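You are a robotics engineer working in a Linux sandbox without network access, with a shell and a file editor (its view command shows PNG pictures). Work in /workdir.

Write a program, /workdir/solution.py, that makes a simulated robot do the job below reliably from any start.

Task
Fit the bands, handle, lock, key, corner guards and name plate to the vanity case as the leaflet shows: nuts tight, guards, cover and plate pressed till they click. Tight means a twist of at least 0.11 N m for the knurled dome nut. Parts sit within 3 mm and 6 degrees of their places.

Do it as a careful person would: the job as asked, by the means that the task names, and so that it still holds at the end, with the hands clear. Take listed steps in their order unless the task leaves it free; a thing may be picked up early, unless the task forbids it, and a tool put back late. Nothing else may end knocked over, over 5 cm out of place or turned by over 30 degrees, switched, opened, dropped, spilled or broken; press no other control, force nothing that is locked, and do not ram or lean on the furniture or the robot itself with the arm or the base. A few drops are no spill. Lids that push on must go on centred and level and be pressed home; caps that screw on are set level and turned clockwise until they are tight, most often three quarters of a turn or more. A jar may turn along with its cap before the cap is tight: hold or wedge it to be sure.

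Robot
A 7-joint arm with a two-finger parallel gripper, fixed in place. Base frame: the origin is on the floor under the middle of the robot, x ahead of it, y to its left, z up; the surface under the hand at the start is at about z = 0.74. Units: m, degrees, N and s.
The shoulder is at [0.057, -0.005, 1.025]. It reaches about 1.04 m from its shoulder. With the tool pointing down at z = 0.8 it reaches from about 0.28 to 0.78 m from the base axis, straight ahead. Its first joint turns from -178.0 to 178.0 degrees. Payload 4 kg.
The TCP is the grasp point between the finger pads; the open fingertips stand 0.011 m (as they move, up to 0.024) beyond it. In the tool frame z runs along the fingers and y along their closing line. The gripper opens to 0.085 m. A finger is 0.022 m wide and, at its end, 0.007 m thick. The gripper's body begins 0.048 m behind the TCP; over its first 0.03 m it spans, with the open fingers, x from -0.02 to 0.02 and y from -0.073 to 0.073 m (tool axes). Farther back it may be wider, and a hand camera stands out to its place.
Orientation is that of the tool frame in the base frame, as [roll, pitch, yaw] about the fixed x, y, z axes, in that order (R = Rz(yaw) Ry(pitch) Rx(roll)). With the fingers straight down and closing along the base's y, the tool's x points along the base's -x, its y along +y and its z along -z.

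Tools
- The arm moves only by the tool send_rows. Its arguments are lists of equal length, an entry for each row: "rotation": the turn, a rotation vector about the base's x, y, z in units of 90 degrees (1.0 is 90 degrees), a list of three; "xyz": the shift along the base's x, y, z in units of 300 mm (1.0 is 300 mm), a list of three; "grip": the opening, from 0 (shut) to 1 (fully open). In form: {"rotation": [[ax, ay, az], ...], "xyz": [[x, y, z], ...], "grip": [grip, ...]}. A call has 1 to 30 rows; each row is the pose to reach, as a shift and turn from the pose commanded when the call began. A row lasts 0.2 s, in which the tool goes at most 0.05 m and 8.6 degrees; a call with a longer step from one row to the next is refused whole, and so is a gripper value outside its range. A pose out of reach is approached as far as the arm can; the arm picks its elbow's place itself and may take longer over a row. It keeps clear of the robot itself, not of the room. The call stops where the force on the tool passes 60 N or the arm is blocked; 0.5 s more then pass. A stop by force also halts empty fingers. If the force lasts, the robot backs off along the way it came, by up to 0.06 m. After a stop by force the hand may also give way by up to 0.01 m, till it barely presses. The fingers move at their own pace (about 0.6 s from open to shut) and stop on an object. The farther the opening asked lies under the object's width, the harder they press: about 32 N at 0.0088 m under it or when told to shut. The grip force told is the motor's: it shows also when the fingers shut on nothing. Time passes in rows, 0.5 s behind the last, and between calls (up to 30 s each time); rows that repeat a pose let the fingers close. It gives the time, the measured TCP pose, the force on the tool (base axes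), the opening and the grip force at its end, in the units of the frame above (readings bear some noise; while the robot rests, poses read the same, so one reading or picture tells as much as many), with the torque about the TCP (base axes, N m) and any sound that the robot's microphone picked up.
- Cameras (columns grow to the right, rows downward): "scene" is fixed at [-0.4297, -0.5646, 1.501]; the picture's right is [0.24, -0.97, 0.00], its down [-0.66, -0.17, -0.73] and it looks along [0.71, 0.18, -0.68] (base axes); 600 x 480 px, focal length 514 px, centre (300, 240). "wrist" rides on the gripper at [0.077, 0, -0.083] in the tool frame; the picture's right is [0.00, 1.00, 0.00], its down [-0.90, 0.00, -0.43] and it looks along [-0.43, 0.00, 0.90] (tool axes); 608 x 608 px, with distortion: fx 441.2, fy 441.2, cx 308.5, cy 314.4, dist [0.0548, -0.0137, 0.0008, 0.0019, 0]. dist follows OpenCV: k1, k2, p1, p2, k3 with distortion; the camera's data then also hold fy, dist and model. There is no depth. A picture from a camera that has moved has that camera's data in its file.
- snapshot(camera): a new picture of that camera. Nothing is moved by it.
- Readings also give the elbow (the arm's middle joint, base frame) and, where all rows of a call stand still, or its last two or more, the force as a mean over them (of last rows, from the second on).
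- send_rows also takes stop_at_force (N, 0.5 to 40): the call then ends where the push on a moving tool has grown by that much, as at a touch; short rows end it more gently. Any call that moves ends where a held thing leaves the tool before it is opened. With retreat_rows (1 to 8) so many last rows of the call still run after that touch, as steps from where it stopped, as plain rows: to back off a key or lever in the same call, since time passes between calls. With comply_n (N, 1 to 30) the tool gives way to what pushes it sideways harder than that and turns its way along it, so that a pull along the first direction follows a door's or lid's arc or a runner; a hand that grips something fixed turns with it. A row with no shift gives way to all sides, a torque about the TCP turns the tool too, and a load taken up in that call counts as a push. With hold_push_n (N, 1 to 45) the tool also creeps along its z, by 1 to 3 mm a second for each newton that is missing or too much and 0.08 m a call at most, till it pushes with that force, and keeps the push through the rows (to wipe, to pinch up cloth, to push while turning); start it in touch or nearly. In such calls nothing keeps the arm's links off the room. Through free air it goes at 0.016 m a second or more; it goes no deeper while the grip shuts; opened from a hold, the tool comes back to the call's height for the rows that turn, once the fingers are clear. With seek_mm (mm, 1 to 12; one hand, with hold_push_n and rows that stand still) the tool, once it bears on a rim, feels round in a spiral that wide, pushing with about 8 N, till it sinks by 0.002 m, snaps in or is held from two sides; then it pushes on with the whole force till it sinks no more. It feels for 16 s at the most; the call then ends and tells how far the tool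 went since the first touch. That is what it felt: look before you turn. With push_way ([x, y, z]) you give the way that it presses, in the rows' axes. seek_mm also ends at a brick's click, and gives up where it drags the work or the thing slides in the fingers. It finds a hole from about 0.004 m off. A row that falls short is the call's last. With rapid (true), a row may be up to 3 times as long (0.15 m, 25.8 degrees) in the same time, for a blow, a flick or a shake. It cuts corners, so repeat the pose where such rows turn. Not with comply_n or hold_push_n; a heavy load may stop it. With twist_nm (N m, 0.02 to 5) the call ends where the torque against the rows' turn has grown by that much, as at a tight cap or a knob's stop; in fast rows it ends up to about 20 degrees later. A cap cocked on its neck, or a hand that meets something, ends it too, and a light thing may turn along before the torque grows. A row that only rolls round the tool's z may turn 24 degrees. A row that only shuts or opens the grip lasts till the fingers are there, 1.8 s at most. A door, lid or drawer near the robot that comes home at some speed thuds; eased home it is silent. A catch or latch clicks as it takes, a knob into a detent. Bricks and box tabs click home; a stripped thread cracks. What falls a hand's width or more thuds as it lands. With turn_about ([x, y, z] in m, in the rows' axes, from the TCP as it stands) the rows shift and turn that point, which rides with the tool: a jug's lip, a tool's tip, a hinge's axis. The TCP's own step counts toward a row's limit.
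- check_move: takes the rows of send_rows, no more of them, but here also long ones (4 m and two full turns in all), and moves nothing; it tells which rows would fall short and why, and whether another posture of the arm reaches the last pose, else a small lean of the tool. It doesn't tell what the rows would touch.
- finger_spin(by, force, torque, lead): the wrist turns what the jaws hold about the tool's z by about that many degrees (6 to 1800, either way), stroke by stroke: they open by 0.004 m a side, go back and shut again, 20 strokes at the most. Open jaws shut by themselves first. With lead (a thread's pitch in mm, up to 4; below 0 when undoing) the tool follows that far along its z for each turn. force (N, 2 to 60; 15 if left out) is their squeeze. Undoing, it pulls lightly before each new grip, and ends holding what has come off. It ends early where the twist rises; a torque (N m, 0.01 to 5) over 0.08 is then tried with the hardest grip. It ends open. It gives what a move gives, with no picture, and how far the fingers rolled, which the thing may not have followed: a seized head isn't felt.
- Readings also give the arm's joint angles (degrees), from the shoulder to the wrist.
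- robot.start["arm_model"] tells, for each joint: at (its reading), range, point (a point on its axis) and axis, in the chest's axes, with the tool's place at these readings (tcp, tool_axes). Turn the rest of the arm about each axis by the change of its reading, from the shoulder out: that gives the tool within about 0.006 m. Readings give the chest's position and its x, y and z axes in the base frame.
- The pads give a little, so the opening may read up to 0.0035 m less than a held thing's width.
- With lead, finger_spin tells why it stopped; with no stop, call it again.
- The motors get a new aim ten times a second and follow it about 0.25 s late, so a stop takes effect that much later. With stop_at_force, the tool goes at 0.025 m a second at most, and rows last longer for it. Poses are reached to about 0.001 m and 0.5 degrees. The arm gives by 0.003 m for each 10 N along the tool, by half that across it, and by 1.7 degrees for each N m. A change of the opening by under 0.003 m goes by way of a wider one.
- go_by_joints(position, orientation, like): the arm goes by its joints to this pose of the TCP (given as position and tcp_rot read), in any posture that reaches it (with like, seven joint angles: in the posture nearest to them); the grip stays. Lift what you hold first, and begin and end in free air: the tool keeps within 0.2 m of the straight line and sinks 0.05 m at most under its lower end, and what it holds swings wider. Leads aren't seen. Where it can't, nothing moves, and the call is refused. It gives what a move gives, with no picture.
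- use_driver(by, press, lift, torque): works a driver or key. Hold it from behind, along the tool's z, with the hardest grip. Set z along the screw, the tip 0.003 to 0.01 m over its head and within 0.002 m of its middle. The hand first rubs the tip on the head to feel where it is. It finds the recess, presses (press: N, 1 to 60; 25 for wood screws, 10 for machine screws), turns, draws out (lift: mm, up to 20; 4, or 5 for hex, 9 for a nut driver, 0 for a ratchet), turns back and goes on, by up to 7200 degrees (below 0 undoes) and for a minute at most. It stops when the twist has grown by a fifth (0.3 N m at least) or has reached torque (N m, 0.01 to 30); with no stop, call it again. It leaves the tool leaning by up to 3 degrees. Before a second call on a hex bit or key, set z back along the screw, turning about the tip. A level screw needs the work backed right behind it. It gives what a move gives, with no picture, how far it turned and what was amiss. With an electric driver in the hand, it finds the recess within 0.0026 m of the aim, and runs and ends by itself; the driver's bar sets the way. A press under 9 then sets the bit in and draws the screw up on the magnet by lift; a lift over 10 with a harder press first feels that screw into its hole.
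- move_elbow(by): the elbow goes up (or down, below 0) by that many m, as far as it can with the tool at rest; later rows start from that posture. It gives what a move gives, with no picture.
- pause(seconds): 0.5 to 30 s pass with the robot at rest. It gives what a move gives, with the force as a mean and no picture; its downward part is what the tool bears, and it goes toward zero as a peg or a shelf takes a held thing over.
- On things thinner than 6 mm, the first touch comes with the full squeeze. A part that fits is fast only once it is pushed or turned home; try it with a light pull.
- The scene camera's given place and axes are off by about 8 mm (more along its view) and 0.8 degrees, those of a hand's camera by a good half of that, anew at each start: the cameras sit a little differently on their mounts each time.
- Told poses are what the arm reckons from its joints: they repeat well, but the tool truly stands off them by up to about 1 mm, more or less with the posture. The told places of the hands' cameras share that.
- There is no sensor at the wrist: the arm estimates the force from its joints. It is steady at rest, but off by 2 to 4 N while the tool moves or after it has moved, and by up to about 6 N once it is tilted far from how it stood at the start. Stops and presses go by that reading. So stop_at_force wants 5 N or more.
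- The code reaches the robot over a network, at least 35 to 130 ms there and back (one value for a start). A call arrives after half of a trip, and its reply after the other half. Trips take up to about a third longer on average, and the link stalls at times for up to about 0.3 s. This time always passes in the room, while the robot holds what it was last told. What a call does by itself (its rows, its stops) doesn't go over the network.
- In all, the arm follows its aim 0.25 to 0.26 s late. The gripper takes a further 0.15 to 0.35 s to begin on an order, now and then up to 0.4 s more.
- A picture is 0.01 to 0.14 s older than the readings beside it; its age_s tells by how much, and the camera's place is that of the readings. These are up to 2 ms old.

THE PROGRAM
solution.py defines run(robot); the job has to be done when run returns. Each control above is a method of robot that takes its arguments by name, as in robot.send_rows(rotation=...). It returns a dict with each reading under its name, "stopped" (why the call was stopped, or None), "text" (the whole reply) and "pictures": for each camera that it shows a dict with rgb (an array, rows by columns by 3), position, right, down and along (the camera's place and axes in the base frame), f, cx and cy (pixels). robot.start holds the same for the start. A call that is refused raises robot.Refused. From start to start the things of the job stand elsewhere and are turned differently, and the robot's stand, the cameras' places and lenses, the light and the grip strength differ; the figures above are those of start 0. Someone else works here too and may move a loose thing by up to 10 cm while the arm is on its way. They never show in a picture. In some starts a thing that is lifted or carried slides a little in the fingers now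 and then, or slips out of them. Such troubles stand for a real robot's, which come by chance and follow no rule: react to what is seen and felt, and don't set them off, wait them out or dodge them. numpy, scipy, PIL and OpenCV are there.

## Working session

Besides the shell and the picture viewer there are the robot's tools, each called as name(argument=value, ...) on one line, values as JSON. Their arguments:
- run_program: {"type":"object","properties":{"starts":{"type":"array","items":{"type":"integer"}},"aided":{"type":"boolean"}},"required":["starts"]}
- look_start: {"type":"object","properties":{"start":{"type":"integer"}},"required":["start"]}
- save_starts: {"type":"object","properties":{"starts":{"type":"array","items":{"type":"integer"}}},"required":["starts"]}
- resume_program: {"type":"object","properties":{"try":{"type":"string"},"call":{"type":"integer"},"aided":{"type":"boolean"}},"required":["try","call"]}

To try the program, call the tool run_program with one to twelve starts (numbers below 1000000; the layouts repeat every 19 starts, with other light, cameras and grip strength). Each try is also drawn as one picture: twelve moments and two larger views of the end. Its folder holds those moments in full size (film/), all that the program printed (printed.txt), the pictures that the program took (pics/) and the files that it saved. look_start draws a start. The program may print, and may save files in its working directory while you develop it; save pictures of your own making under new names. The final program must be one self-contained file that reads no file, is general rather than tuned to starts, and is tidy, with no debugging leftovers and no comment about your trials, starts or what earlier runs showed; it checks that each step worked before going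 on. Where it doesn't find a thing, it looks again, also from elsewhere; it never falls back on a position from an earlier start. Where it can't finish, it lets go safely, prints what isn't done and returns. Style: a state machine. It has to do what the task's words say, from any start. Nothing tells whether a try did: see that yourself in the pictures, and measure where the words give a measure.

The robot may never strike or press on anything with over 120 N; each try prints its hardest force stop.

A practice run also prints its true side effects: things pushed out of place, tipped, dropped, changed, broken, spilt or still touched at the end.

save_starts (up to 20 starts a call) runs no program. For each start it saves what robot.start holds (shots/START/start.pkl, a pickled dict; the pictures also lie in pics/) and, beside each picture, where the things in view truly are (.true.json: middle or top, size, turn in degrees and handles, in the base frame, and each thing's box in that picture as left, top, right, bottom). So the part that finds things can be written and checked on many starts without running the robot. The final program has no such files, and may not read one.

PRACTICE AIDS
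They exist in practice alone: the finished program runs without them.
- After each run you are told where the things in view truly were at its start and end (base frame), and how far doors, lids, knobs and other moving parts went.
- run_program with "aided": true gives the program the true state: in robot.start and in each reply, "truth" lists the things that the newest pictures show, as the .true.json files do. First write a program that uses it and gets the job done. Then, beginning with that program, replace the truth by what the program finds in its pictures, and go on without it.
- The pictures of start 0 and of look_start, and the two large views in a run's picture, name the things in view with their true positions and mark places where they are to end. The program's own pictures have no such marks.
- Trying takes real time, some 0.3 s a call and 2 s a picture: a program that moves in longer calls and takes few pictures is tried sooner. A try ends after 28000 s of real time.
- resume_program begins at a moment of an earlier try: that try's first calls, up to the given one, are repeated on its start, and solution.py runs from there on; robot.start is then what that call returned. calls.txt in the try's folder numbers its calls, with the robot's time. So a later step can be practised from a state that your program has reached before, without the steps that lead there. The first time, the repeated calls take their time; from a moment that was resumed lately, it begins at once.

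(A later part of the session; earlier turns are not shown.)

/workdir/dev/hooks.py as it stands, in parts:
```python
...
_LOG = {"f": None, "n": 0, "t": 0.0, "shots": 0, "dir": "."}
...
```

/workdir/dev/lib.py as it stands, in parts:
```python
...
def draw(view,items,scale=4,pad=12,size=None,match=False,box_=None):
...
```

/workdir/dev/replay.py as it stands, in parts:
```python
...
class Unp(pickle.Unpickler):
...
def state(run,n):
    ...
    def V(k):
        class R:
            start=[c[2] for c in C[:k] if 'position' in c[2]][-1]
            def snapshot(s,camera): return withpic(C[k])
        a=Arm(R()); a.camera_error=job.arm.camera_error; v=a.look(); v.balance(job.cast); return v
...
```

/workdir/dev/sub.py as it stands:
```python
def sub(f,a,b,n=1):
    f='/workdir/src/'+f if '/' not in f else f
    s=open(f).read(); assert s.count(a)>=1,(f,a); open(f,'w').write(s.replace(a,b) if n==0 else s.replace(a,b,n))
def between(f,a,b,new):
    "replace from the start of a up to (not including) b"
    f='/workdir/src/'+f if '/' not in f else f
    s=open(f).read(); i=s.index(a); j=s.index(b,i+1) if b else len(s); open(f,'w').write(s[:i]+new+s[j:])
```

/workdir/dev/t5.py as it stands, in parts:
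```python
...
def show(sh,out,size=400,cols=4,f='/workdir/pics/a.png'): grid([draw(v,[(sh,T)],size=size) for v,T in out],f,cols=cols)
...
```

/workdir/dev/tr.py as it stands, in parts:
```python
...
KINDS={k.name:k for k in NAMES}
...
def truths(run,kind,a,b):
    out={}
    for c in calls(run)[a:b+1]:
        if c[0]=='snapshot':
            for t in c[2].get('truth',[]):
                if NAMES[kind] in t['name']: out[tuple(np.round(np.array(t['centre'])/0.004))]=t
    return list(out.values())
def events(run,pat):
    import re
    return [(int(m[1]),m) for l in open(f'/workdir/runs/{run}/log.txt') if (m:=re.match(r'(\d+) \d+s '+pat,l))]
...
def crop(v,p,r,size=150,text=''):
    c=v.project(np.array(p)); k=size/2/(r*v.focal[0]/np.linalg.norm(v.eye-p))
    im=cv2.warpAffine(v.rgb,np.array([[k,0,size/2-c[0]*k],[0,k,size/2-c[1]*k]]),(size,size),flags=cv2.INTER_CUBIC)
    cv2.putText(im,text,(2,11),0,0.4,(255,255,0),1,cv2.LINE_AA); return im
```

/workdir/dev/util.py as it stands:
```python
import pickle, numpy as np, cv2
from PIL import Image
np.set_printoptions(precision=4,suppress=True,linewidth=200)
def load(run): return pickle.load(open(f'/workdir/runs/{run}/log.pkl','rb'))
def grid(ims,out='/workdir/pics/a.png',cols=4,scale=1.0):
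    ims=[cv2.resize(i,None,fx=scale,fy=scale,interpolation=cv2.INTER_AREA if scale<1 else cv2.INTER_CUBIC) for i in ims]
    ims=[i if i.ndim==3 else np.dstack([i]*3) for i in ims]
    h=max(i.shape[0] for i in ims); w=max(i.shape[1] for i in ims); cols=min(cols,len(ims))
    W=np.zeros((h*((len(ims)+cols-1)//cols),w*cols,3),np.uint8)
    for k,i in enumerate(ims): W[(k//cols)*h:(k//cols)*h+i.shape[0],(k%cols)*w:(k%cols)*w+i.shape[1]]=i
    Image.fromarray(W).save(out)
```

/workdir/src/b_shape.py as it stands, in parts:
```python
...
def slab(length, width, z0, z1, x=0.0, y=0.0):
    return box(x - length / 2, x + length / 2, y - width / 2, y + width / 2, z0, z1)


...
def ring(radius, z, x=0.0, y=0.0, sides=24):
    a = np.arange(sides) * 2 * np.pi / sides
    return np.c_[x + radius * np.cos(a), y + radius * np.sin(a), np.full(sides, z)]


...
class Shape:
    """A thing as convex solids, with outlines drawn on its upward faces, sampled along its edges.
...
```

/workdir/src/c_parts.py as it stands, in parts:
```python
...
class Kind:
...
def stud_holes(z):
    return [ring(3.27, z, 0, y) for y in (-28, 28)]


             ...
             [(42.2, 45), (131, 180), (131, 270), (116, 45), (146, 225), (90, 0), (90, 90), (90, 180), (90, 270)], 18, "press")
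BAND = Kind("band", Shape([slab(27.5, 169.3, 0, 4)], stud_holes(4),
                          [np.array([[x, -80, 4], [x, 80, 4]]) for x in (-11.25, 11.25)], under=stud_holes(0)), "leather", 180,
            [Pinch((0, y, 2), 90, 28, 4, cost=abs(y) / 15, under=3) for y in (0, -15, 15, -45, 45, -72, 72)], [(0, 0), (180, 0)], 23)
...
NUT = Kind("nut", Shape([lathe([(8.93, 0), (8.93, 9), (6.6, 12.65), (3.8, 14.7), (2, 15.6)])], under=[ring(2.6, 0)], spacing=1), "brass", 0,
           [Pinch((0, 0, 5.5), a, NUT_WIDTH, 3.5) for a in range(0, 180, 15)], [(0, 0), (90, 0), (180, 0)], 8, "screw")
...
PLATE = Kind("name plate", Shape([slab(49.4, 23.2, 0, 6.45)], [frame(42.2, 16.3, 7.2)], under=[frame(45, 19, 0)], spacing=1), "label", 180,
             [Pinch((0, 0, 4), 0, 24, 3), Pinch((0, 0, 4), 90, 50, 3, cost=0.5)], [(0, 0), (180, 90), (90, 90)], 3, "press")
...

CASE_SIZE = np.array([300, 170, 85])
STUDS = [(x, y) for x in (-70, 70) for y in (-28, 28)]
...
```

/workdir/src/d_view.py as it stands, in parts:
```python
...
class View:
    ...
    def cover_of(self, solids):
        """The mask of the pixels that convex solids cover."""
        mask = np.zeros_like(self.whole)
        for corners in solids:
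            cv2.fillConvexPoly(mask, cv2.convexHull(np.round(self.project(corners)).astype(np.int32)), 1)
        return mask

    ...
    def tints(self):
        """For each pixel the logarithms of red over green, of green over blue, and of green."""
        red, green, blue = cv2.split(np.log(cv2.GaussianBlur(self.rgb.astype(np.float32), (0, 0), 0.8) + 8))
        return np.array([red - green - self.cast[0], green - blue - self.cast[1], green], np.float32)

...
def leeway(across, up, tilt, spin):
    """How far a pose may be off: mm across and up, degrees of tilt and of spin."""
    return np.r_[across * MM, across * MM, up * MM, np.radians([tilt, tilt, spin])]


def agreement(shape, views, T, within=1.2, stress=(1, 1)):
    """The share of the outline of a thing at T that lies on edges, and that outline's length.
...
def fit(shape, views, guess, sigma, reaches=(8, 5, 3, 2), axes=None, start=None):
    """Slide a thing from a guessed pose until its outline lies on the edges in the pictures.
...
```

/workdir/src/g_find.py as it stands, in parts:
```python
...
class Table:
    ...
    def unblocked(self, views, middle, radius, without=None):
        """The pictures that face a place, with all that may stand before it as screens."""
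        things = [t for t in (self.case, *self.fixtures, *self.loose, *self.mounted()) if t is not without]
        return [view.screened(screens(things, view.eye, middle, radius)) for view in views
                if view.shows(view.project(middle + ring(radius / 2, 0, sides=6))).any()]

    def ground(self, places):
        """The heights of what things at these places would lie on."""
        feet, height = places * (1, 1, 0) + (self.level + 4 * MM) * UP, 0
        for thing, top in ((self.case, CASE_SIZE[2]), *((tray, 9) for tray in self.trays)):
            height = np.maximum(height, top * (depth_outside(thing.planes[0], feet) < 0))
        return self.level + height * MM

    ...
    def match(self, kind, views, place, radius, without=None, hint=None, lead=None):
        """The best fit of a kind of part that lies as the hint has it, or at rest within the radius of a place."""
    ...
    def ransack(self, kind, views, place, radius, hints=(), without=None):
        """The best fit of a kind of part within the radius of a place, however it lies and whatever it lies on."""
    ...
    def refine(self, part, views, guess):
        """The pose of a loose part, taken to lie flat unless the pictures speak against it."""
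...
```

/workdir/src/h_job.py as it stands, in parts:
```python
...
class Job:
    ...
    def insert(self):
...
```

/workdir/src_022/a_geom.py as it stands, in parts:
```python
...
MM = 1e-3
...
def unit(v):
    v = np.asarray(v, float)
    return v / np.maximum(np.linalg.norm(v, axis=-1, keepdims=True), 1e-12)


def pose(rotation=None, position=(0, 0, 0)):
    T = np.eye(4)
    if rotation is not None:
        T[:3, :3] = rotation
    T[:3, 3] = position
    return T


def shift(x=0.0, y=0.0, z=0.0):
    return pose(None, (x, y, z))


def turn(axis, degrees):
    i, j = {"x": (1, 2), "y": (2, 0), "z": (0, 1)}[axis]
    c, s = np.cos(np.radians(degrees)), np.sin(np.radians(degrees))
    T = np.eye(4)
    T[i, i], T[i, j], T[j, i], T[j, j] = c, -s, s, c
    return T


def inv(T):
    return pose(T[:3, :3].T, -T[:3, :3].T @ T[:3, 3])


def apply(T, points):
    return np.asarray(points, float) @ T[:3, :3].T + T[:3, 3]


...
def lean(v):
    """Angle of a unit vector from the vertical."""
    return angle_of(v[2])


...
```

```bash
cd /workdir; cat dev/t41.py; cat dev/hooks.py; ls
```

```text
"all INSPECTs of a run against the truth; prints only the doubtful ones"
from tr import *
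import time
R=sys.argv[1]; tot=0; lo={}
for d in sorted(glob.glob(f'/workdir/runs/{R}_start*'))[int(sys.argv[2])::2]:
    run=os.path.basename(d)
    for n,m in events(run,r'== INSPECT (.*)'):
        kind=KINDS[m[2].strip()]
        if len(sys.argv)>3 and not any(w in kind.name for w in sys.argv[3:]): continue
        job=state(run,n); lib._LOG['print']=False; part=job.part; table=job.table
        end=[k for k,_ in events(run,'(match|SETBACK)') if k>n]
        vs=[job.V(k) for k in job.shots if end and n<k<=end[0]]
        if job.at[1]!='INSPECT' or len(vs)<2: continue
        f=table.match(kind,vs,part.middle,0.01,part,part.pose); how='m'
        if f.score<0.65-kind.faintness or table.ground(part.middle)>0.8: f=table.ransack(kind,vs,part.middle,0.025,[part.pose,f.pose],part); how='r'
        mid=apply(f.pose,kind.shape.middle); t=min(truths(run,kind,n,end[0]),key=lambda t:np.linalg.norm(t['centre']-part.middle),default=None); tot+=1
        near=t is not None and np.linalg.norm(t['centre']-part.middle)<0.03
        if near:
            err=np.linalg.norm(t['centre']-mid)/MM; dt=abs(t['tilt']-lean(f.pose[:3,2])); lo.setdefault(kind.name,[]).append(f.score)
            if err>3+3*(kind is GUARD) or dt>8 or f.score<0.6: print(run[9:],n,kind.name[-6:],how,'s%.2f e%.2f err %d tilt %d/%d'%(f.score,f.raw,err,lean(f.pose[:3,2]),t['tilt']),flush=True)
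        elif 0.35<f.score<0.7: print(run[9:],n,kind.name[-6:],how,'s%.2f e%.2f tilt %d no truth'%(f.score,f.raw,lean(f.pose[:3,2])),flush=True)
print(tot,{k[-6:]:'%.2f'%np.median(v) for k,v in lo.items()})


import pickle, time as _time, traceback
np.set_printoptions(precision=3, suppress=True, linewidth=200)
_LOG = {"f": None, "n": 0, "t": 0.0, "shots": 0, "dir": "."}
def _fmt(x):
    if isinstance(x, Fit): return "Fit(%.2f %d %s)" % (x.score, x.length, _fmt(x.pose))
    if isinstance(x, Part): return "\n   <%s %.2f %s>" % (x.kind.name, x.score, _fmt(x.pose))
    if isinstance(x, np.ndarray) and x.shape == (4, 4):
        if gap(x, np.eye(4))[1] < 20: return "[%.2f %.2f %.2f | %.1f %.1f %.1f]" % (*x[:3, 3] * 1000, *np.degrees(rotvec(x)))
        return "[%.1f %.1f %.1f y%.1f t%.1f]" % (*x[:3, 3] * 1000, heading(x[:3, 0]), lean(x[:3, 2]))
    if isinstance(x, float): return "%.3f" % x
    if isinstance(x, (tuple, list)): return "(" + " ".join(map(_fmt, x)) + ")"
    return str(x)
def dbg(*a, show=False):
    line = "%d %.0fs " % (_LOG["n"], _LOG["t"]) + " ".join(map(_fmt, a))
    if _LOG["f"]: _LOG["f"].write(line + "\n"); _LOG["f"].flush()
    elif _LOG.get("print"): print(line)
def shot(view, items, tag):
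    if not _LOG["f"]: return
    outs = [view.outline(s, T)[1] for s, T in items]
    px = view.project(apply(items[0][1], items[0][0].corners)).clip(0, 608); c = (px.min(0) + px.max(0)) / 2; r = np.ptp(px, axis=0).max() / 2 + 25
    k = 250 / r; M = np.array([[k, 0, 250 - c[0] * k], [0, k, 250 - c[1] * k]]); im = cv2.warpAffine(view.rgb, M, (500, 500), flags=cv2.INTER_CUBIC)
    for p, col in zip(outs, [(0, 255, 255), (255, 0, 255), (0, 0, 255)] * 9):
        for q in p @ M[:, :2].T + M[:, 2]: cv2.circle(im, (int(q[0] * 16), int(q[1] * 16)), 12, col, -1, cv2.LINE_AA, 4)
    cv2.putText(im, "%d %s" % (_LOG["n"], tag), (3, 16), 0, 0.55, (255, 255, 255), 1, cv2.LINE_AA)
    _LOG.setdefault("ims", []).append((_LOG["n"], tag, cv2.imencode(".jpg", im)[1]))
def _mem():
    except Exception: return [0, 9999]
class _Spy:
    def __init__(s, robot): s.r = robot; s.start = robot.start; s.Refused = robot.Refused; s.calls = [("start", {}, s.slim(robot.start))]
    def slim(s, r):
        r = dict(r); r["pictures"] = {c: {k: v for k, v in p.items() if k != "rgb"} for c, p in (r.get("pictures") or {}).items()}; return r
    def __getattr__(s, name):
        def call(**kw):
            if _mem()[1] < 250: dbg("LOW MEMORY", _mem()); raise MemoryError
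            try: r = getattr(s.r, name)(**kw)
            except s.Refused as e: s.calls.append((name, kw, str(e))); dbg("   REFUSED", name, e); raise
            s.calls.append((name, kw, s.slim(r))); _LOG["n"] += 1; _LOG["t"] = r.get("time", _LOG["t"])
            if "position" in r:
                dbg("   .", name, len(kw.get("grip", [])), {k: v for k, v in kw.items() if k not in ("rotation", "xyz", "grip", "position", "orientation", "like")} or "",
                    "w%.1f" % (r["gripper_width"] * 1000), "F", np.array(r["wrist_force"]).round(1), "Mz", r["wrist_torque"][2], "z%.1f" % (r["position"][2] * 1000), "q", ",".join("%d" % x for x in r["joint angles"]), (r["stopped"] or "")[8:70],
                    *["%s=%s" % (k, v) for k, v in r.items() if k not in s.start and not k.startswith(("joints allow", "stopped", "mean force")) and k not in ("stopped", "text", "truth")])
            return r
        return call
def keep(job, name):
    import io
    names = {id(v): k for k, v in globals().items() if isinstance(v, (Shape, Kind))}
    names.update({id(v.shape): k + ".shape" for k, v in globals().items() if isinstance(v, Kind)})
    memo = {}
    def plain(x):
        if id(x) in memo: return memo[id(x)]
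        if id(x) in names or isinstance(x, (View, _Spy)): return x
        if isinstance(x, (list, tuple)): o = memo[id(x)] = type(x)(map(plain, x)); return o
        if isinstance(x, (Job, Arm, Table, Thing, Grasp, Pinch, Fit)):
            o = memo[id(x)] = {"__c": type(x).__name__}; o.update({k: plain(v) for k, v in vars(x).items()}); return o
        return x
    class P(pickle.Pickler):
        def persistent_id(s, x): return "-" if isinstance(x, (View, _Spy, Enum, Exception)) else names.get(id(x))
    if name == "CHOOSE": dbg("mem", _mem(), _time.strftime("%H:%M:%S"), _time.process_time())
    if _LOG["f"]: b = io.BytesIO(); P(b).dump(plain(job)); _LOG.setdefault("states", []).append((_LOG["n"], name, b.getvalue()))
def run(robot):
    _LOG["f"] = open("log.txt", "w"); spy = _Spy(robot); t = _time.process_time()
    try: Job(spy).run()
    except Exception: dbg(traceback.format_exc()); print(traceback.format_exc()[-400:])
    dbg("cpu", _time.process_time() - t, "mem", _mem())
    pickle.dump(spy.calls, open("calls.pkl", "wb")); pickle.dump(_LOG.get("ims", []), open("shots.pkl", "wb")); pickle.dump(_LOG.get("states", []), open("states.pkl", "wb"))
__pycache__
dev
pics
py
runs
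shots
solution.py
src
src_020
src_021
src_022
start0
```

```bash
cd /workdir && cat dev/tr.py; cat dev/lib.py | head -60; cat dev/replay.py
```

```text
"truth helpers"
from replay import *
NAMES={GUARD:'corner guard',BAND:'leather band',SADDLE:'saddle',HANDLE:'leather handle',BRIDGE:'bridge',NUT:'nut',BARREL:'barrel',PLATE:'name plate',COVER:'cover',KEY:'key'}
KINDS={k.name:k for k in NAMES}
_C={}
def calls(run):
    if run not in _C: _C[run]=[c for c in calls_of(run) if not isinstance(c[2],str)]
    return _C[run]
def truths(run,kind,a,b):
    out={}
    for c in calls(run)[a:b+1]:
        if c[0]=='snapshot':
            for t in c[2].get('truth',[]):
                if NAMES[kind] in t['name']: out[tuple(np.round(np.array(t['centre'])/0.004))]=t
    return list(out.values())
def events(run,pat):
    import re
    return [(int(m[1]),m) for l in open(f'/workdir/runs/{run}/log.txt') if (m:=re.match(r'(\d+) \d+s '+pat,l))]
def drops(R):
    for d in sorted(glob.glob(f'/workdir/runs/{R}_start*')):
        run=os.path.basename(d)
        for n,m in events(run,r'DROP (.*?) \['):
            kind=KINDS[m[2]]; end=min([k for k,_ in events(run,'at grasp') if k>n]+[n+60])
            before=truths(run,kind,0,n-3); at=np.array(calls(run)[n][2]['position'])
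            new=[t for t in truths(run,kind,n+2,end) if all(np.linalg.norm(np.subtract(t['centre'],u['centre']))>0.003 for u in before)]
            yield run,n,kind,min(new,key=lambda t:np.linalg.norm(t['centre'][:2]-at[:2]),default=None),end,at
def crop(v,p,r,size=150,text=''):
    c=v.project(np.array(p)); k=size/2/(r*v.focal[0]/np.linalg.norm(v.eye-p))
    im=cv2.warpAffine(v.rgb,np.array([[k,0,size/2-c[0]*k],[0,k,size/2-c[1]*k]]),(size,size),flags=cv2.INTER_CUBIC)
    cv2.putText(im,text,(2,11),0,0.4,(255,255,0),1,cv2.LINE_AA); return im
import glob,os
from util import *
for f in sorted(glob.glob('/workdir/src/*.py'))+['/workdir/dev/hooks.py']: exec(compile(open(f).read(),f,'exec'))
def draw(view,items,scale=4,pad=12,size=None,match=False,box_=None):
    "items: list of (shape,T)"
    outs=[view.outline(s,T) for s,T in items]
    px=np.vstack([o[1] for o in outs]+[view.project(apply(items[0][1],items[0][0].middle))[None]])
    lo=px.min(0)-pad; hi=px.max(0)+pad; c=(lo+hi)/2; r=(hi-lo).max()/2
    if box_: c=np.array(box_[:2],float); r=box_[2]
    if size: scale=size/(2*r)
    n=int(round(2*r*scale)); M=np.array([[scale,0,n/2-c[0]*scale],[0,scale,n/2-c[1]*scale]])
    im=cv2.warpAffine(view.rgb,M,(n,n),flags=cv2.INTER_CUBIC)
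    cols=[(0,255,255),(255,0,255),(0,0,255),(255,255,255)]
    for k,((s,T),(seen,p,nr,w)) in enumerate(zip(items,outs)):
        for q in p@M[:,:2].T+M[:,2]: cv2.circle(im,(int(q[0]*16),int(q[1]*16)),14,cols[k%4],-1,cv2.LINE_AA,4)
    return im
def ps(T):
    return '[%.1f %.1f %.1f] yaw %.1f tilt %.1f'%(*(T[:3,3]*1000),heading(T[:3,0]),lean(T[:3,2]))
def label(im,t):
    im=im.copy(); cv2.putText(im,t,(3,14),cv2.FONT_HERSHEY_SIMPLEX,0.45,(0,0,0),3,cv2.LINE_AA); cv2.putText(im,t,(3,14),cv2.FONT_HERSHEY_SIMPLEX,0.45,(255,255,255),1,cv2.LINE_AA); return im
def tune(make,par,obs,free=None,rounds=4,sig=leeway(.5,.5,.1,.1),reach=3,psig=leeway(5,5,10,10)):
    "obs: list of [views,T]; joint fit of shape parameters, poses and small per-view offsets"
    from scipy.spatial import cKDTree
    par=dict(par); free=list(free or par); nv=sum(len(o[0]) for o in obs); n=len(free)+6*len(obs)+6*nv
    dv=np.zeros((nv,6)); dp=np.zeros((len(obs),6))
    for it in range(rounds):
        sh=make(**par); alts=[make(**{**par,k:par[k]+0.2}) for k in free]; J=[];r=[];W=[]; iv=0
        for io,(views,T0) in enumerate(obs):
            A=shift(*T0[:3,3])
            for v in views:
                f=lambda d: A@nudge(dv[iv]+dp[io]+d)@inv(A)@T0
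                T=f(np.zeros(6)); seen,p,nr,w=v.outline(sh,T)
                if len(seen)>3:
                    off,cl=v.edges_near(p,nr,sh.bright[seen],reach if it<rounds-2 else 2); Jv=np.zeros((len(p),n))
                    for k,a in enumerate(alts):
                        s2,p2,n2,_=v.outline(a,T); dd,j=cKDTree(np.c_[a.point[s2],np.abs(unit(a.along[s2]))*0.003]).query(np.c_[sh.point[seen],np.abs(unit(sh.along[seen]))*0.003])
                        dot=np.sum(n2[j]*nr,1); Jv[:,k]=np.where((abs(dot)>0.95)&(dd<sh.spacing*.8),np.sum((p2[j]-p)*n2[j],1)*np.sign(dot)/0.2,0)
                    Jp=np.transpose([np.sum((v.project(apply(f(d),sh.point[seen]))-p)*nr,1)/1e-5 for d in np.eye(6)*1e-5])
                    o=len(free)+6*io; Jv[:,o:o+6]=Jp; o=len(free)+6*len(obs)+6*iv; Jv[:,o:o+6]=Jp
                    J.append(Jv); r.append(off); W.append(w*cl*.5)
                iv+=1
        J=np.vstack(J); r=np.concatenate(r); W=np.concatenate(W)
        P=1/np.r_[np.ones(len(free))*1.0,np.tile(psig,len(obs)),np.tile(sig,nv)]**2; cur=np.r_[np.zeros(len(free)),dp.ravel(),dv.ravel()]; x=np.zeros(n)
        for sc in (2,1.2,.8,.7):
            w=W/(1+((r-J@x)/sc)**2)**1.5; H=J.T@(J*w[:,None])+np.diag(P); x=np.linalg.solve(H,J.T@(w*r)-P*cur)
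        for k,f_ in enumerate(free): par[f_]+=x[k]
        dp+=x[len(free):len(free)+6*len(obs)].reshape(-1,6); dv+=x[len(free)+6*len(obs):].reshape(-1,6)
    sd=np.sqrt(np.diag(np.linalg.inv(H)))
    print(', '.join('%s=%.2f(%.2f)'%(k,par[k],sd[i]) for i,k in enumerate(free)),'| med res %.2f'%np.median(abs(r-J@x)))
    out=[];iv=0
    for io,(views,T0) in enumerate(obs):
        A=shift(*T0[:3,3])
        for v in views: out.append((v,A@nudge(dv[iv]+dp[io])@inv(A)@T0)); iv+=1
    return par,out
def reading_pose(r): return pose(Rotation.from_euler('xyz',r['tcp_rot'],degrees=True).as_matrix(),r['position'])
def cam_pose(p): return pose(Rotation.from_matrix(np.c_[p['right'],p['down'],p['along']]).as_matrix(),p['position'])
import inspect
def defaults(f): return {k:v.default for k,v in inspect.signature(f).parameters.items()}
"replay(run, upto) -> Job after the recorded calls; pictures come from the run's pics/"
from lib import *
import lib, sys
class End(BaseException): pass
def calls_of(run):
    C=pickle.load(open(f'/workdir/runs/{run}/calls.pkl','rb')); files=[f for f in sorted(glob.glob(f'/workdir/runs/{run}/pics/*.png'),key=lambda f:int(os.path.basename(f).split('_')[0])) if '/000_' not in f]
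    for c,f in zip([c for c in C if c[0]=='snapshot'],files): c[2]['file']=f
    return C
def withpic(c):
    r=dict(c[2]); cam=c[1]['camera']; r['pictures']={cam:dict(r['pictures'][cam],rgb=np.array(Image.open(r['file']).convert('RGB')))}; return r
class Fake:
    class Refused(Exception): pass
    def __init__(s,run,upto=10**9): s.C=calls_of(run); s.start=s.C[0][2]; s.i=0; s.n=0; s.upto=upto
    def __getattr__(s,name):
        def call(**kw):
            s.i+=1
            if s.i>=len(s.C) or s.n>=s.upto: raise End()
            c=s.C[s.i]
            if c[0]!=name: print('diverged at',s.n,name,c[0]); raise End()
            if isinstance(c[2],str): raise s.Refused(c[2])
            s.n+=1; lib._LOG['n']=s.n
            return withpic(c) if name=='snapshot' else c[2]
        return call
class Unp(pickle.Unpickler):
    def persistent_load(s,k): return None if k=='-' else eval(k,vars(lib))
def state(run,n):
    "the job as it stood at the last change of state at or before call n; job.V(k) is the view taken as call k"
    import io
    S=[x for x in pickle.load(open(f'/workdir/runs/{run}/states.pkl','rb')) if x[0]<=n][-1]; d=Unp(io.BytesIO(S[2])).load(); memo={}
    def build(x):
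        if id(x) in memo: return memo[id(x)]
        if isinstance(x,dict) and '__c' in x:
            o=memo[id(x)]=object.__new__(getattr(lib,x['__c'])); o.__dict__.update({k:build(v) for k,v in x.items() if k!='__c'}); return o
        if isinstance(x,(list,tuple)): o=memo[id(x)]=type(x)(map(build,x)); return o
        return x
    job=build(d); C=[c for c in calls_of(run) if not isinstance(c[2],str)]
    def V(k):
        class R:
            start=[c[2] for c in C[:k] if 'position' in c[2]][-1]
            def snapshot(s,camera): return withpic(C[k])
        a=Arm(R()); a.camera_error=job.arm.camera_error; v=a.look(); v.balance(job.cast); return v
    job.V=V; job.C=C; job.shots=[k for k,c in enumerate(C) if c[0]=='snapshot' and c[1]['camera']=='wrist']; job.at=S[:2]; lib._LOG['print']=True
    if run<'022' and job.table is not None:
        f=f'/workdir/runs/{run}/leaflet.npy'
        if not os.path.exists(f): lib._LOG['print']=False; np.save(f,find_leaflet([V(k) for k in job.shots if k<=34],job.table.level)[0].pose); lib._LOG['print']=True
        job.table.fixtures[1:]=[Thing(LEAFLET_STAND,np.load(f))]
    return job
```

```bash
cd /workdir && cat > dev/t42.py <<'E'
"given INSPECTs (run/start:n): best upright and best overturned fit, drawn"
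from tr import *
ims=[]
for a in sys.argv[1:]:
    r,n=a.split(':'); n=int(n); run=r.replace('/','_start')
    job=state(run,n); lib._LOG['print']=False; part=job.part; table=job.table; kind=part.kind
    end=[k for k,_ in events(run,'(match|SETBACK)') if k>n]
    vs=[job.V(k) for k in job.shots if end and n<k<=end[0]]
    f=table.match(kind,vs,part.middle,0.01,part,part.pose); fits=list(table.last_fits); how='m'
    if f.score<0.65-kind.faintness or table.ground(part.middle)>0.8: f=table.ransack(kind,vs,part.middle,0.025,[part.pose,f.pose],part); fits=list(table.last_fits); how='r'
    t=min(truths(run,kind,n,end[0]),key=lambda t:np.linalg.norm(t['centre']-part.middle),default={'tilt':-1,'centre':part.middle})
    print(a,how,'true tilt',t['tilt'],end=' ')
    for sel in (lambda f:lean(f.pose[:3,2])<90,lambda f:lean(f.pose[:3,2])>=90):
        g=max([f for f in fits if sel(f)],key=lambda f:f.score,default=None)
        if g: print('| s%.2f e%.2f L%d tilt %d err %.1f'%(g.score,g.raw,g.length,lean(g.pose[:3,2]),np.linalg.norm(apply(g.pose,kind.shape.middle)-t['centre'])/MM),end=' ')
    print()
    for v in vs[:2]: ims.append(crop(v,part.middle,kind.shape.radius*1.3,200 if kind is not BAND else 500,a))
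grid(ims,6 if kind is not BAND else 2)
E
grep -n "def grid" -A8 dev/util.py; ./py dev/t42.py 022/0:1373 022/0:1485 022/10:1315 022/2:1021 022/2:1043
```

```text
5:def grid(ims,out='/workdir/pics/a.png',cols=4,scale=1.0):
6-    ims=[cv2.resize(i,None,fx=scale,fy=scale,interpolation=cv2.INTER_AREA if scale<1 else cv2.INTER_CUBIC) for i in ims]
7-    ims=[i if i.ndim==3 else np.dstack([i]*3) for i in ims]
8-    h=max(i.shape[0] for i in ims); w=max(i.shape[1] for i in ims); cols=min(cols,len(ims))
9-    W=np.zeros((h*((len(ims)+cols-1)//cols),w*cols,3),np.uint8)
10-    for k,i in enumerate(ims): W[(k//cols)*h:(k//cols)*h+i.shape[0],(k%cols)*w:(k%cols)*w+i.shape[1]]=i
11-    Image.fromarray(W).save(out)
022/0:1373 m true tilt 0 | s0.74 e0.75 L307 tilt 1 err 1.3 | s0.77 e0.72 L449 tilt 178 err 5.8 
022/0:1485 m true tilt 0 | s0.74 e0.75 L307 tilt 0 err 1.2 | s0.76 e0.71 L452 tilt 178 err 5.9 
022/10:1315 m true tilt 0 | s0.69 e0.71 L313 tilt 12 err 1.8 | s0.78 e0.73 L465 tilt 178 err 5.5 
022/2:1021 m true tilt 0 | s0.72 e0.74 L304 tilt 12 err 1.4 | s0.76 e0.70 L453 tilt 178 err 5.7 
022/2:1043 r true tilt 180 | s0.81 e0.78 L304 tilt 2 err 3.9 Traceback (most recent call last):
    format = EXTENSION[ext]
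             ~~~~~~~~~^^^^^
KeyError: ''

The above exception was the direct cause of the following exception:

Traceback (most recent call last):
  File "/workdir/dev/t42.py", line 18, in <module>
    grid(ims,6 if kind is not BAND else 2)
    ~~~~^^^^^^^^^^^^^^^^^^^^^^^^^^^^^^^^^^
  File "/workdir/dev/util.py", line 11, in grid
    Image.fromarray(W).save(out)
    ~~~~~~~~~~~~~~~~~~~~~~~^^^^^
ValueError: unknown file extension: 
```

View /workdir/pics/a.png

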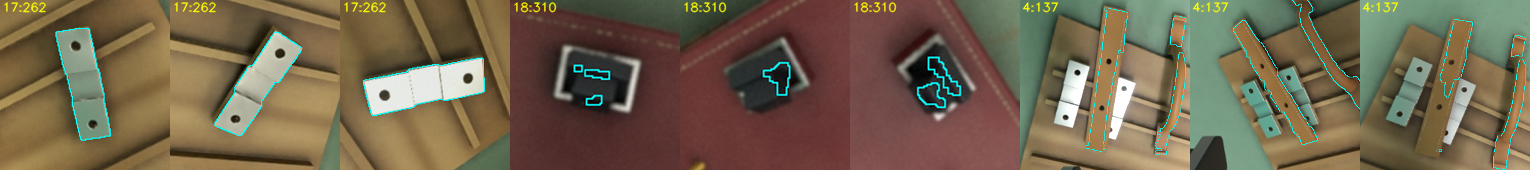

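```bash
cd /workdir && sed -i 's/^grid(ims,6/grid(ims,cols=6/' dev/t42.py && ./py dev/t42.py 022/0:1373 022/10:1315 022/2:1043 >/dev/null
```

```text
(no output)
```

View /workdir/pics/a.png

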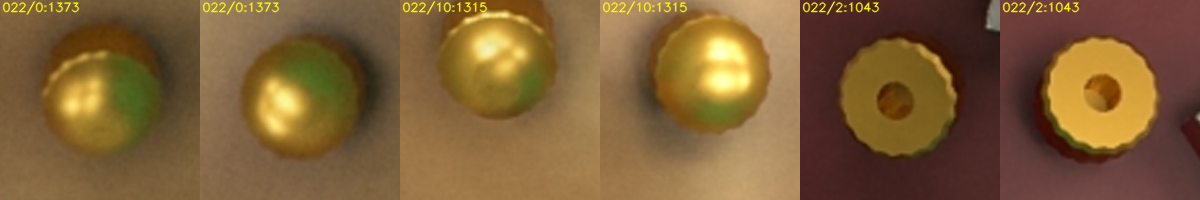

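```bash
cd /workdir && cat > /tmp/e1.py <<'E'
import sys; sys.path.insert(0,'/workdir/dev')
from sub import *
sub('src/c_parts.py','''BAND = Kind("band", Shape([slab(27.5, 169.3, 0, 4)], stud_holes(4),
                          [np.array([[x, -80, 4], [x, 80, 4]]) for x in (-11.25, 11.25)], under=stud_holes(0)), "leather", 180,''',
'''STITCHES = [np.array([[x, -80, 4], [x, 80, 4]]) for x in (-11.25, 11.25)]
BAND = Kind("band", Shape([slab(27.5, 169.3, 0, 4)], stud_holes(4), STITCHES, under=stud_holes(0)), "leather", 180,''')
sub('src/c_parts.py','''CASE_SIZE = np''','''WAISTS = {BAND: 2.0, NUT: 4.5, PLATE: 3.2}      # the levels about which parts can be overturned and look much the same
BAND_STITCHES = Shape([], seams=STITCHES, mute=[slab(27, 169, 0, 4)])
NUT_BORE = Shape([], under=[ring(2.6, 0)], mute=[slab(12, 12, 0, 9)], spacing=1)

CASE_SIZE = np''')
E
cat dev/sub.py; python3 /tmp/e1.py; cat > dev/t43.py <<'E'
"face evidence over all INSPECTs"
from tr import *
out={}
for R in ('022',):
 for d in sorted(glob.glob(f'/workdir/runs/{R}_start*'))[int(sys.argv[1])::2]:
    run=os.path.basename(d)
    for n,m in events(run,r'== INSPECT (nut|band)'):
        kind=KINDS[m[2].strip()]
        job=state(run,n); lib._LOG['print']=False; part=job.part; table=job.table
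        end=[k for k,_ in events(run,'(match|SETBACK)') if k>n]
        vs=[job.V(k) for k in job.shots if end and n<k<=end[0]]
        if job.at[1]!='INSPECT' or len(vs)<2: continue
        t=min(truths(run,kind,n,end[0]),key=lambda t:np.linalg.norm(t['centre']-part.middle),default=None)
        if t is None or np.linalg.norm(t['centre']-part.middle)>0.03 or 50<t['tilt']<130: continue
        f=table.match(kind,vs,part.middle,0.01,part,part.pose); vs=table.unblocked(vs,part.middle,kind.shape.radius,part)
        w=shift(z=WAISTS[kind]*MM); g=fit(kind.shape,vs,f.pose@w@turn('y',180)@inv(w),leeway(2,2,3,3))
        top,under=(f,g) if f.pose[2,2]>0 else (g,f)
        e=agreement(BAND_STITCHES,vs,top.pose) if kind is BAND else agreement(NUT_BORE,vs,under.pose)
        out.setdefault((kind.name,t['tilt']>90),[]).append((round(float(e[0]),2),run[9:],n))
for k,v in out.items(): v.sort(); print(k,len(v),v[:3],v[len(v)//2],v[-3:])
E
(./py dev/t43.py 0 > /tmp/a0 2>&1 &  ./py dev/t43.py 1 > /tmp/a1 2>&1; wait); cat /tmp/a0 /tmp/a1
```

```text
def sub(f,a,b,n=1):
    f='/workdir/src/'+f if '/' not in f else f
    s=open(f).read(); assert s.count(a)>=1,(f,a); open(f,'w').write(s.replace(a,b) if n==0 else s.replace(a,b,n))
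def between(f,a,b,new):
    "replace from the start of a up to (not including) b"
    f='/workdir/src/'+f if '/' not in f else f
    s=open(f).read(); i=s.index(a); j=s.index(b,i+1) if b else len(s); open(f,'w').write(s[:i]+new+s[j:])
('band', False) 7 [(0.49, '0', 109), (0.5, '0', 194), (0.57, '0', 34)] (0.61, '10', 123) [(0.64, '10', 229), (0.69, '10', 34), (0.81, '10', 341)]
('band', True) 4 [(0.02, '10', 276), (0.04, '0', 146), (0.04, '0', 156)] (0.04, '0', 156) [(0.04, '0', 146), (0.04, '0', 156), (0.2, '10', 310)]
('nut', False) 43 [(0.24, '0', 1151), (0.26, '0', 1061), (0.27, '0', 1097)] (0.4, '0', 890) [(0.46, '0', 1431), (0.46, '10', 1208), (0.49, '0', 1373)]
('band', False) 13 [(0.5, '2', 123), (0.5, '4', 214), (0.55, '4', 34)] (0.61, '12', 135) [(0.65, '17', 164), (0.67, '4', 146), (0.7, '17', 237)]
('band', True) 8 [(0.01, '4', 180), (0.02, '17', 128), (0.03, '2', 183)] (0.04, '17', 202) [(0.04, '2', 285), (0.06, '12', 95), (0.18, '2', 189)]
('nut', False) 15 [(0.15, '4', 831), (0.24, '4', 880), (0.25, '17', 596)] (0.32, '17', 711) [(0.38, '17', 648), (0.46, '12', 632), (0.46, '12', 676)]
('nut', True) 1 [(0.67, '2', 1043)] (0.67, '2', 1043) [(0.67, '2', 1043)]
```

```bash
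cd /workdir && sed -i 's/ring(2.6, 0)/ring(2.9, 0)/g' src/c_parts.py && cat > /tmp/e1.py <<'E'
import sys; sys.path.insert(0,'/workdir/dev')
from sub import *
between('g_find.py','def label_agrees','@dataclass(eq=False)\nclass Part','''def right_way_up(kind, views, found):
    """Of a fit and its overturned twin, the one that agrees with the label, the stitches or the bore that show."""
    view = max(views, key=lambda view: abs(unit(apply(inv(found.pose), view.eye))[2]))
    facing = unit(apply(inv(found.pose), view.eye))[2]
    if kind not in WAISTS or found.score < 0.4 or abs(facing) < 0.5:
        return found
    waist = shift(z=WAISTS[kind] * MM)
    twin = fit(kind.shape, views, found.pose @ waist @ turn("y", 180) @ inv(waist), leeway(2, 2, 3, 3))
    top, underside = (found, twin) if facing > 0 else (twin, found)
    if kind is BAND:
        top_shows = agreement(BAND_STITCHES, views, top.pose)[0] > 0.33
    elif kind is NUT:
        top_shows = agreement(NUT_BORE, views, underside.pose)[0] < 0.6
    else:
        label = view.cover_of([apply(found.pose, slab(30, 8, 3, 4) * MM)]) & view.open > 0
        top_shows = np.median(view.tints()[1, label]) < 0.55 if label.any() else facing > 0
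    return top if top_shows else underside


''')
between('g_find.py','''        fits = [fit(kind.shape, views, T, leeway(6, 6, 6, 8)''','''        longest =''','''        fits = [right_way_up(kind, views, fit(kind.shape, views, T, leeway(6, 6, 6, 8), (10, 8, 5, 3, 2))) for T in starts]
''')
E
python3 /tmp/e1.py; ./py dev/t43.py 1 | grep nut; ./py dev/t42.py 022/0:1373 022/10:1315 022/2:1043 022/2:123 022/4:214 022/0:34 022/4:121 022/0:339
```

```text
('nut', False) 15 [(0.14, '4', 831), (0.3, '2', 1098), (0.3, '4', 909)] (0.32, '4', 880) [(0.36, '17', 732), (0.39, '2', 1021), (0.52, '12', 676)]
('nut', True) 1 [(0.71, '2', 1043)] (0.71, '2', 1043) [(0.71, '2', 1043)]
022/0:1373 m true tilt 0 | s0.82 e0.75 L307 tilt 0 err 1.3 | s0.48 e0.45 L356 tilt 103 err 3.3 
022/10:1315 m true tilt 0 | s0.85 e0.81 L317 tilt 0 err 1.3 
022/2:1043 r true tilt 180 | s0.63 e0.70 L309 tilt 36 err 3.2 | s0.78 e0.76 L463 tilt 177 err 2.6 
022/2:123 m true tilt 0 | s0.72 e0.63 L4298 tilt 0 err 1.1 | s0.05 e0.15 L1873 tilt 171 err 16.4 
022/4:214 m true tilt 0 | s0.73 e0.67 L4052 tilt 2 err 1.2 | s-0.10 e0.17 L1914 tilt 168 err 11.0 
022/0:34 m true tilt 0 | s0.76 e0.67 L4387 tilt 7 err 3.7 | s-0.02 e0.19 L1886 tilt 173 err 11.6 
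022/4:121 m true tilt 0 | s0.73 e0.66 L4289 tilt 1 err 6.3 | s0.03 e0.22 L1264 tilt 159 err 19.4 
022/0:339 r true tilt 5 | s0.24 e0.83 L1404 tilt 7 err 1.7 | s0.17 e0.79 L1274 tilt 172 err 1.6 
```

```bash
cd /workdir && cat > dev/t44.py <<'E'
"given INSPECTs (run/start:n): best fit drawn"
from tr import *
ims=[]
for a in sys.argv[1:]:
    r,n=a.split(':'); n=int(n); run=r.replace('/','_start')
    job=state(run,n); lib._LOG['print']=False; part=job.part; table=job.table; kind=part.kind
    end=[k for k,_ in events(run,'(match|SETBACK)') if k>n]
    vs=[job.V(k) for k in job.shots if end and n<k<=end[0]]
    f=table.match(kind,vs,part.middle,0.01,part,part.pose)
    if f.score<0.65-kind.faintness or table.ground(part.middle)>0.8: f=table.ransack(kind,vs,part.middle,0.025,[part.pose,f.pose],part)
    g=table.refine(part,vs,f.pose)
    t=min(truths(run,kind,n,end[0]),key=lambda t:np.linalg.norm(t['centre']-part.middle),default={'tilt':-1,'centre':part.middle})
    print(a,'hint',ps(part.pose),'match',ps(f.pose),'%.2f'%f.raw,'refined',ps(g.pose),'%.2f'%g.score,'true',np.round(t['centre'],4),t['tilt'])
    for v in vs[:2]: ims.append(draw(v,[(kind.shape,g.pose)],size=380))
grid(ims,cols=4)
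E
./py dev/t44.py 022/0:34 022/4:121 022/0:339
```

```text
022/0:34 hint [578.7 -40.8 763.0] yaw -133.9 tilt 177.6 match [578.4 -40.0 761.6] yaw 46.1 tilt 7.5 0.67 refined [578.4 -39.9 762.3] yaw 46.1 tilt 8.2 0.67 true [ 0.578 -0.041  0.76 ] 0
022/4:121 hint [711.9 -150.6 766.3] yaw 55.2 tilt 2.5 match [716.1 -154.1 766.6] yaw 55.2 tilt 1.1 0.66 refined [716.2 -154.2 766.7] yaw 55.2 tilt 0.0 0.66 true [ 0.721 -0.158  0.768] 0
022/0:339 hint [629.8 99.0 746.9] yaw 56.4 tilt 30.3 match [629.4 98.2 742.6] yaw 60.0 tilt 7.1 0.83 refined [629.4 98.2 743.5] yaw 60.0 tilt 7.0 0.83 true [0.628 0.097 0.747] 5
```

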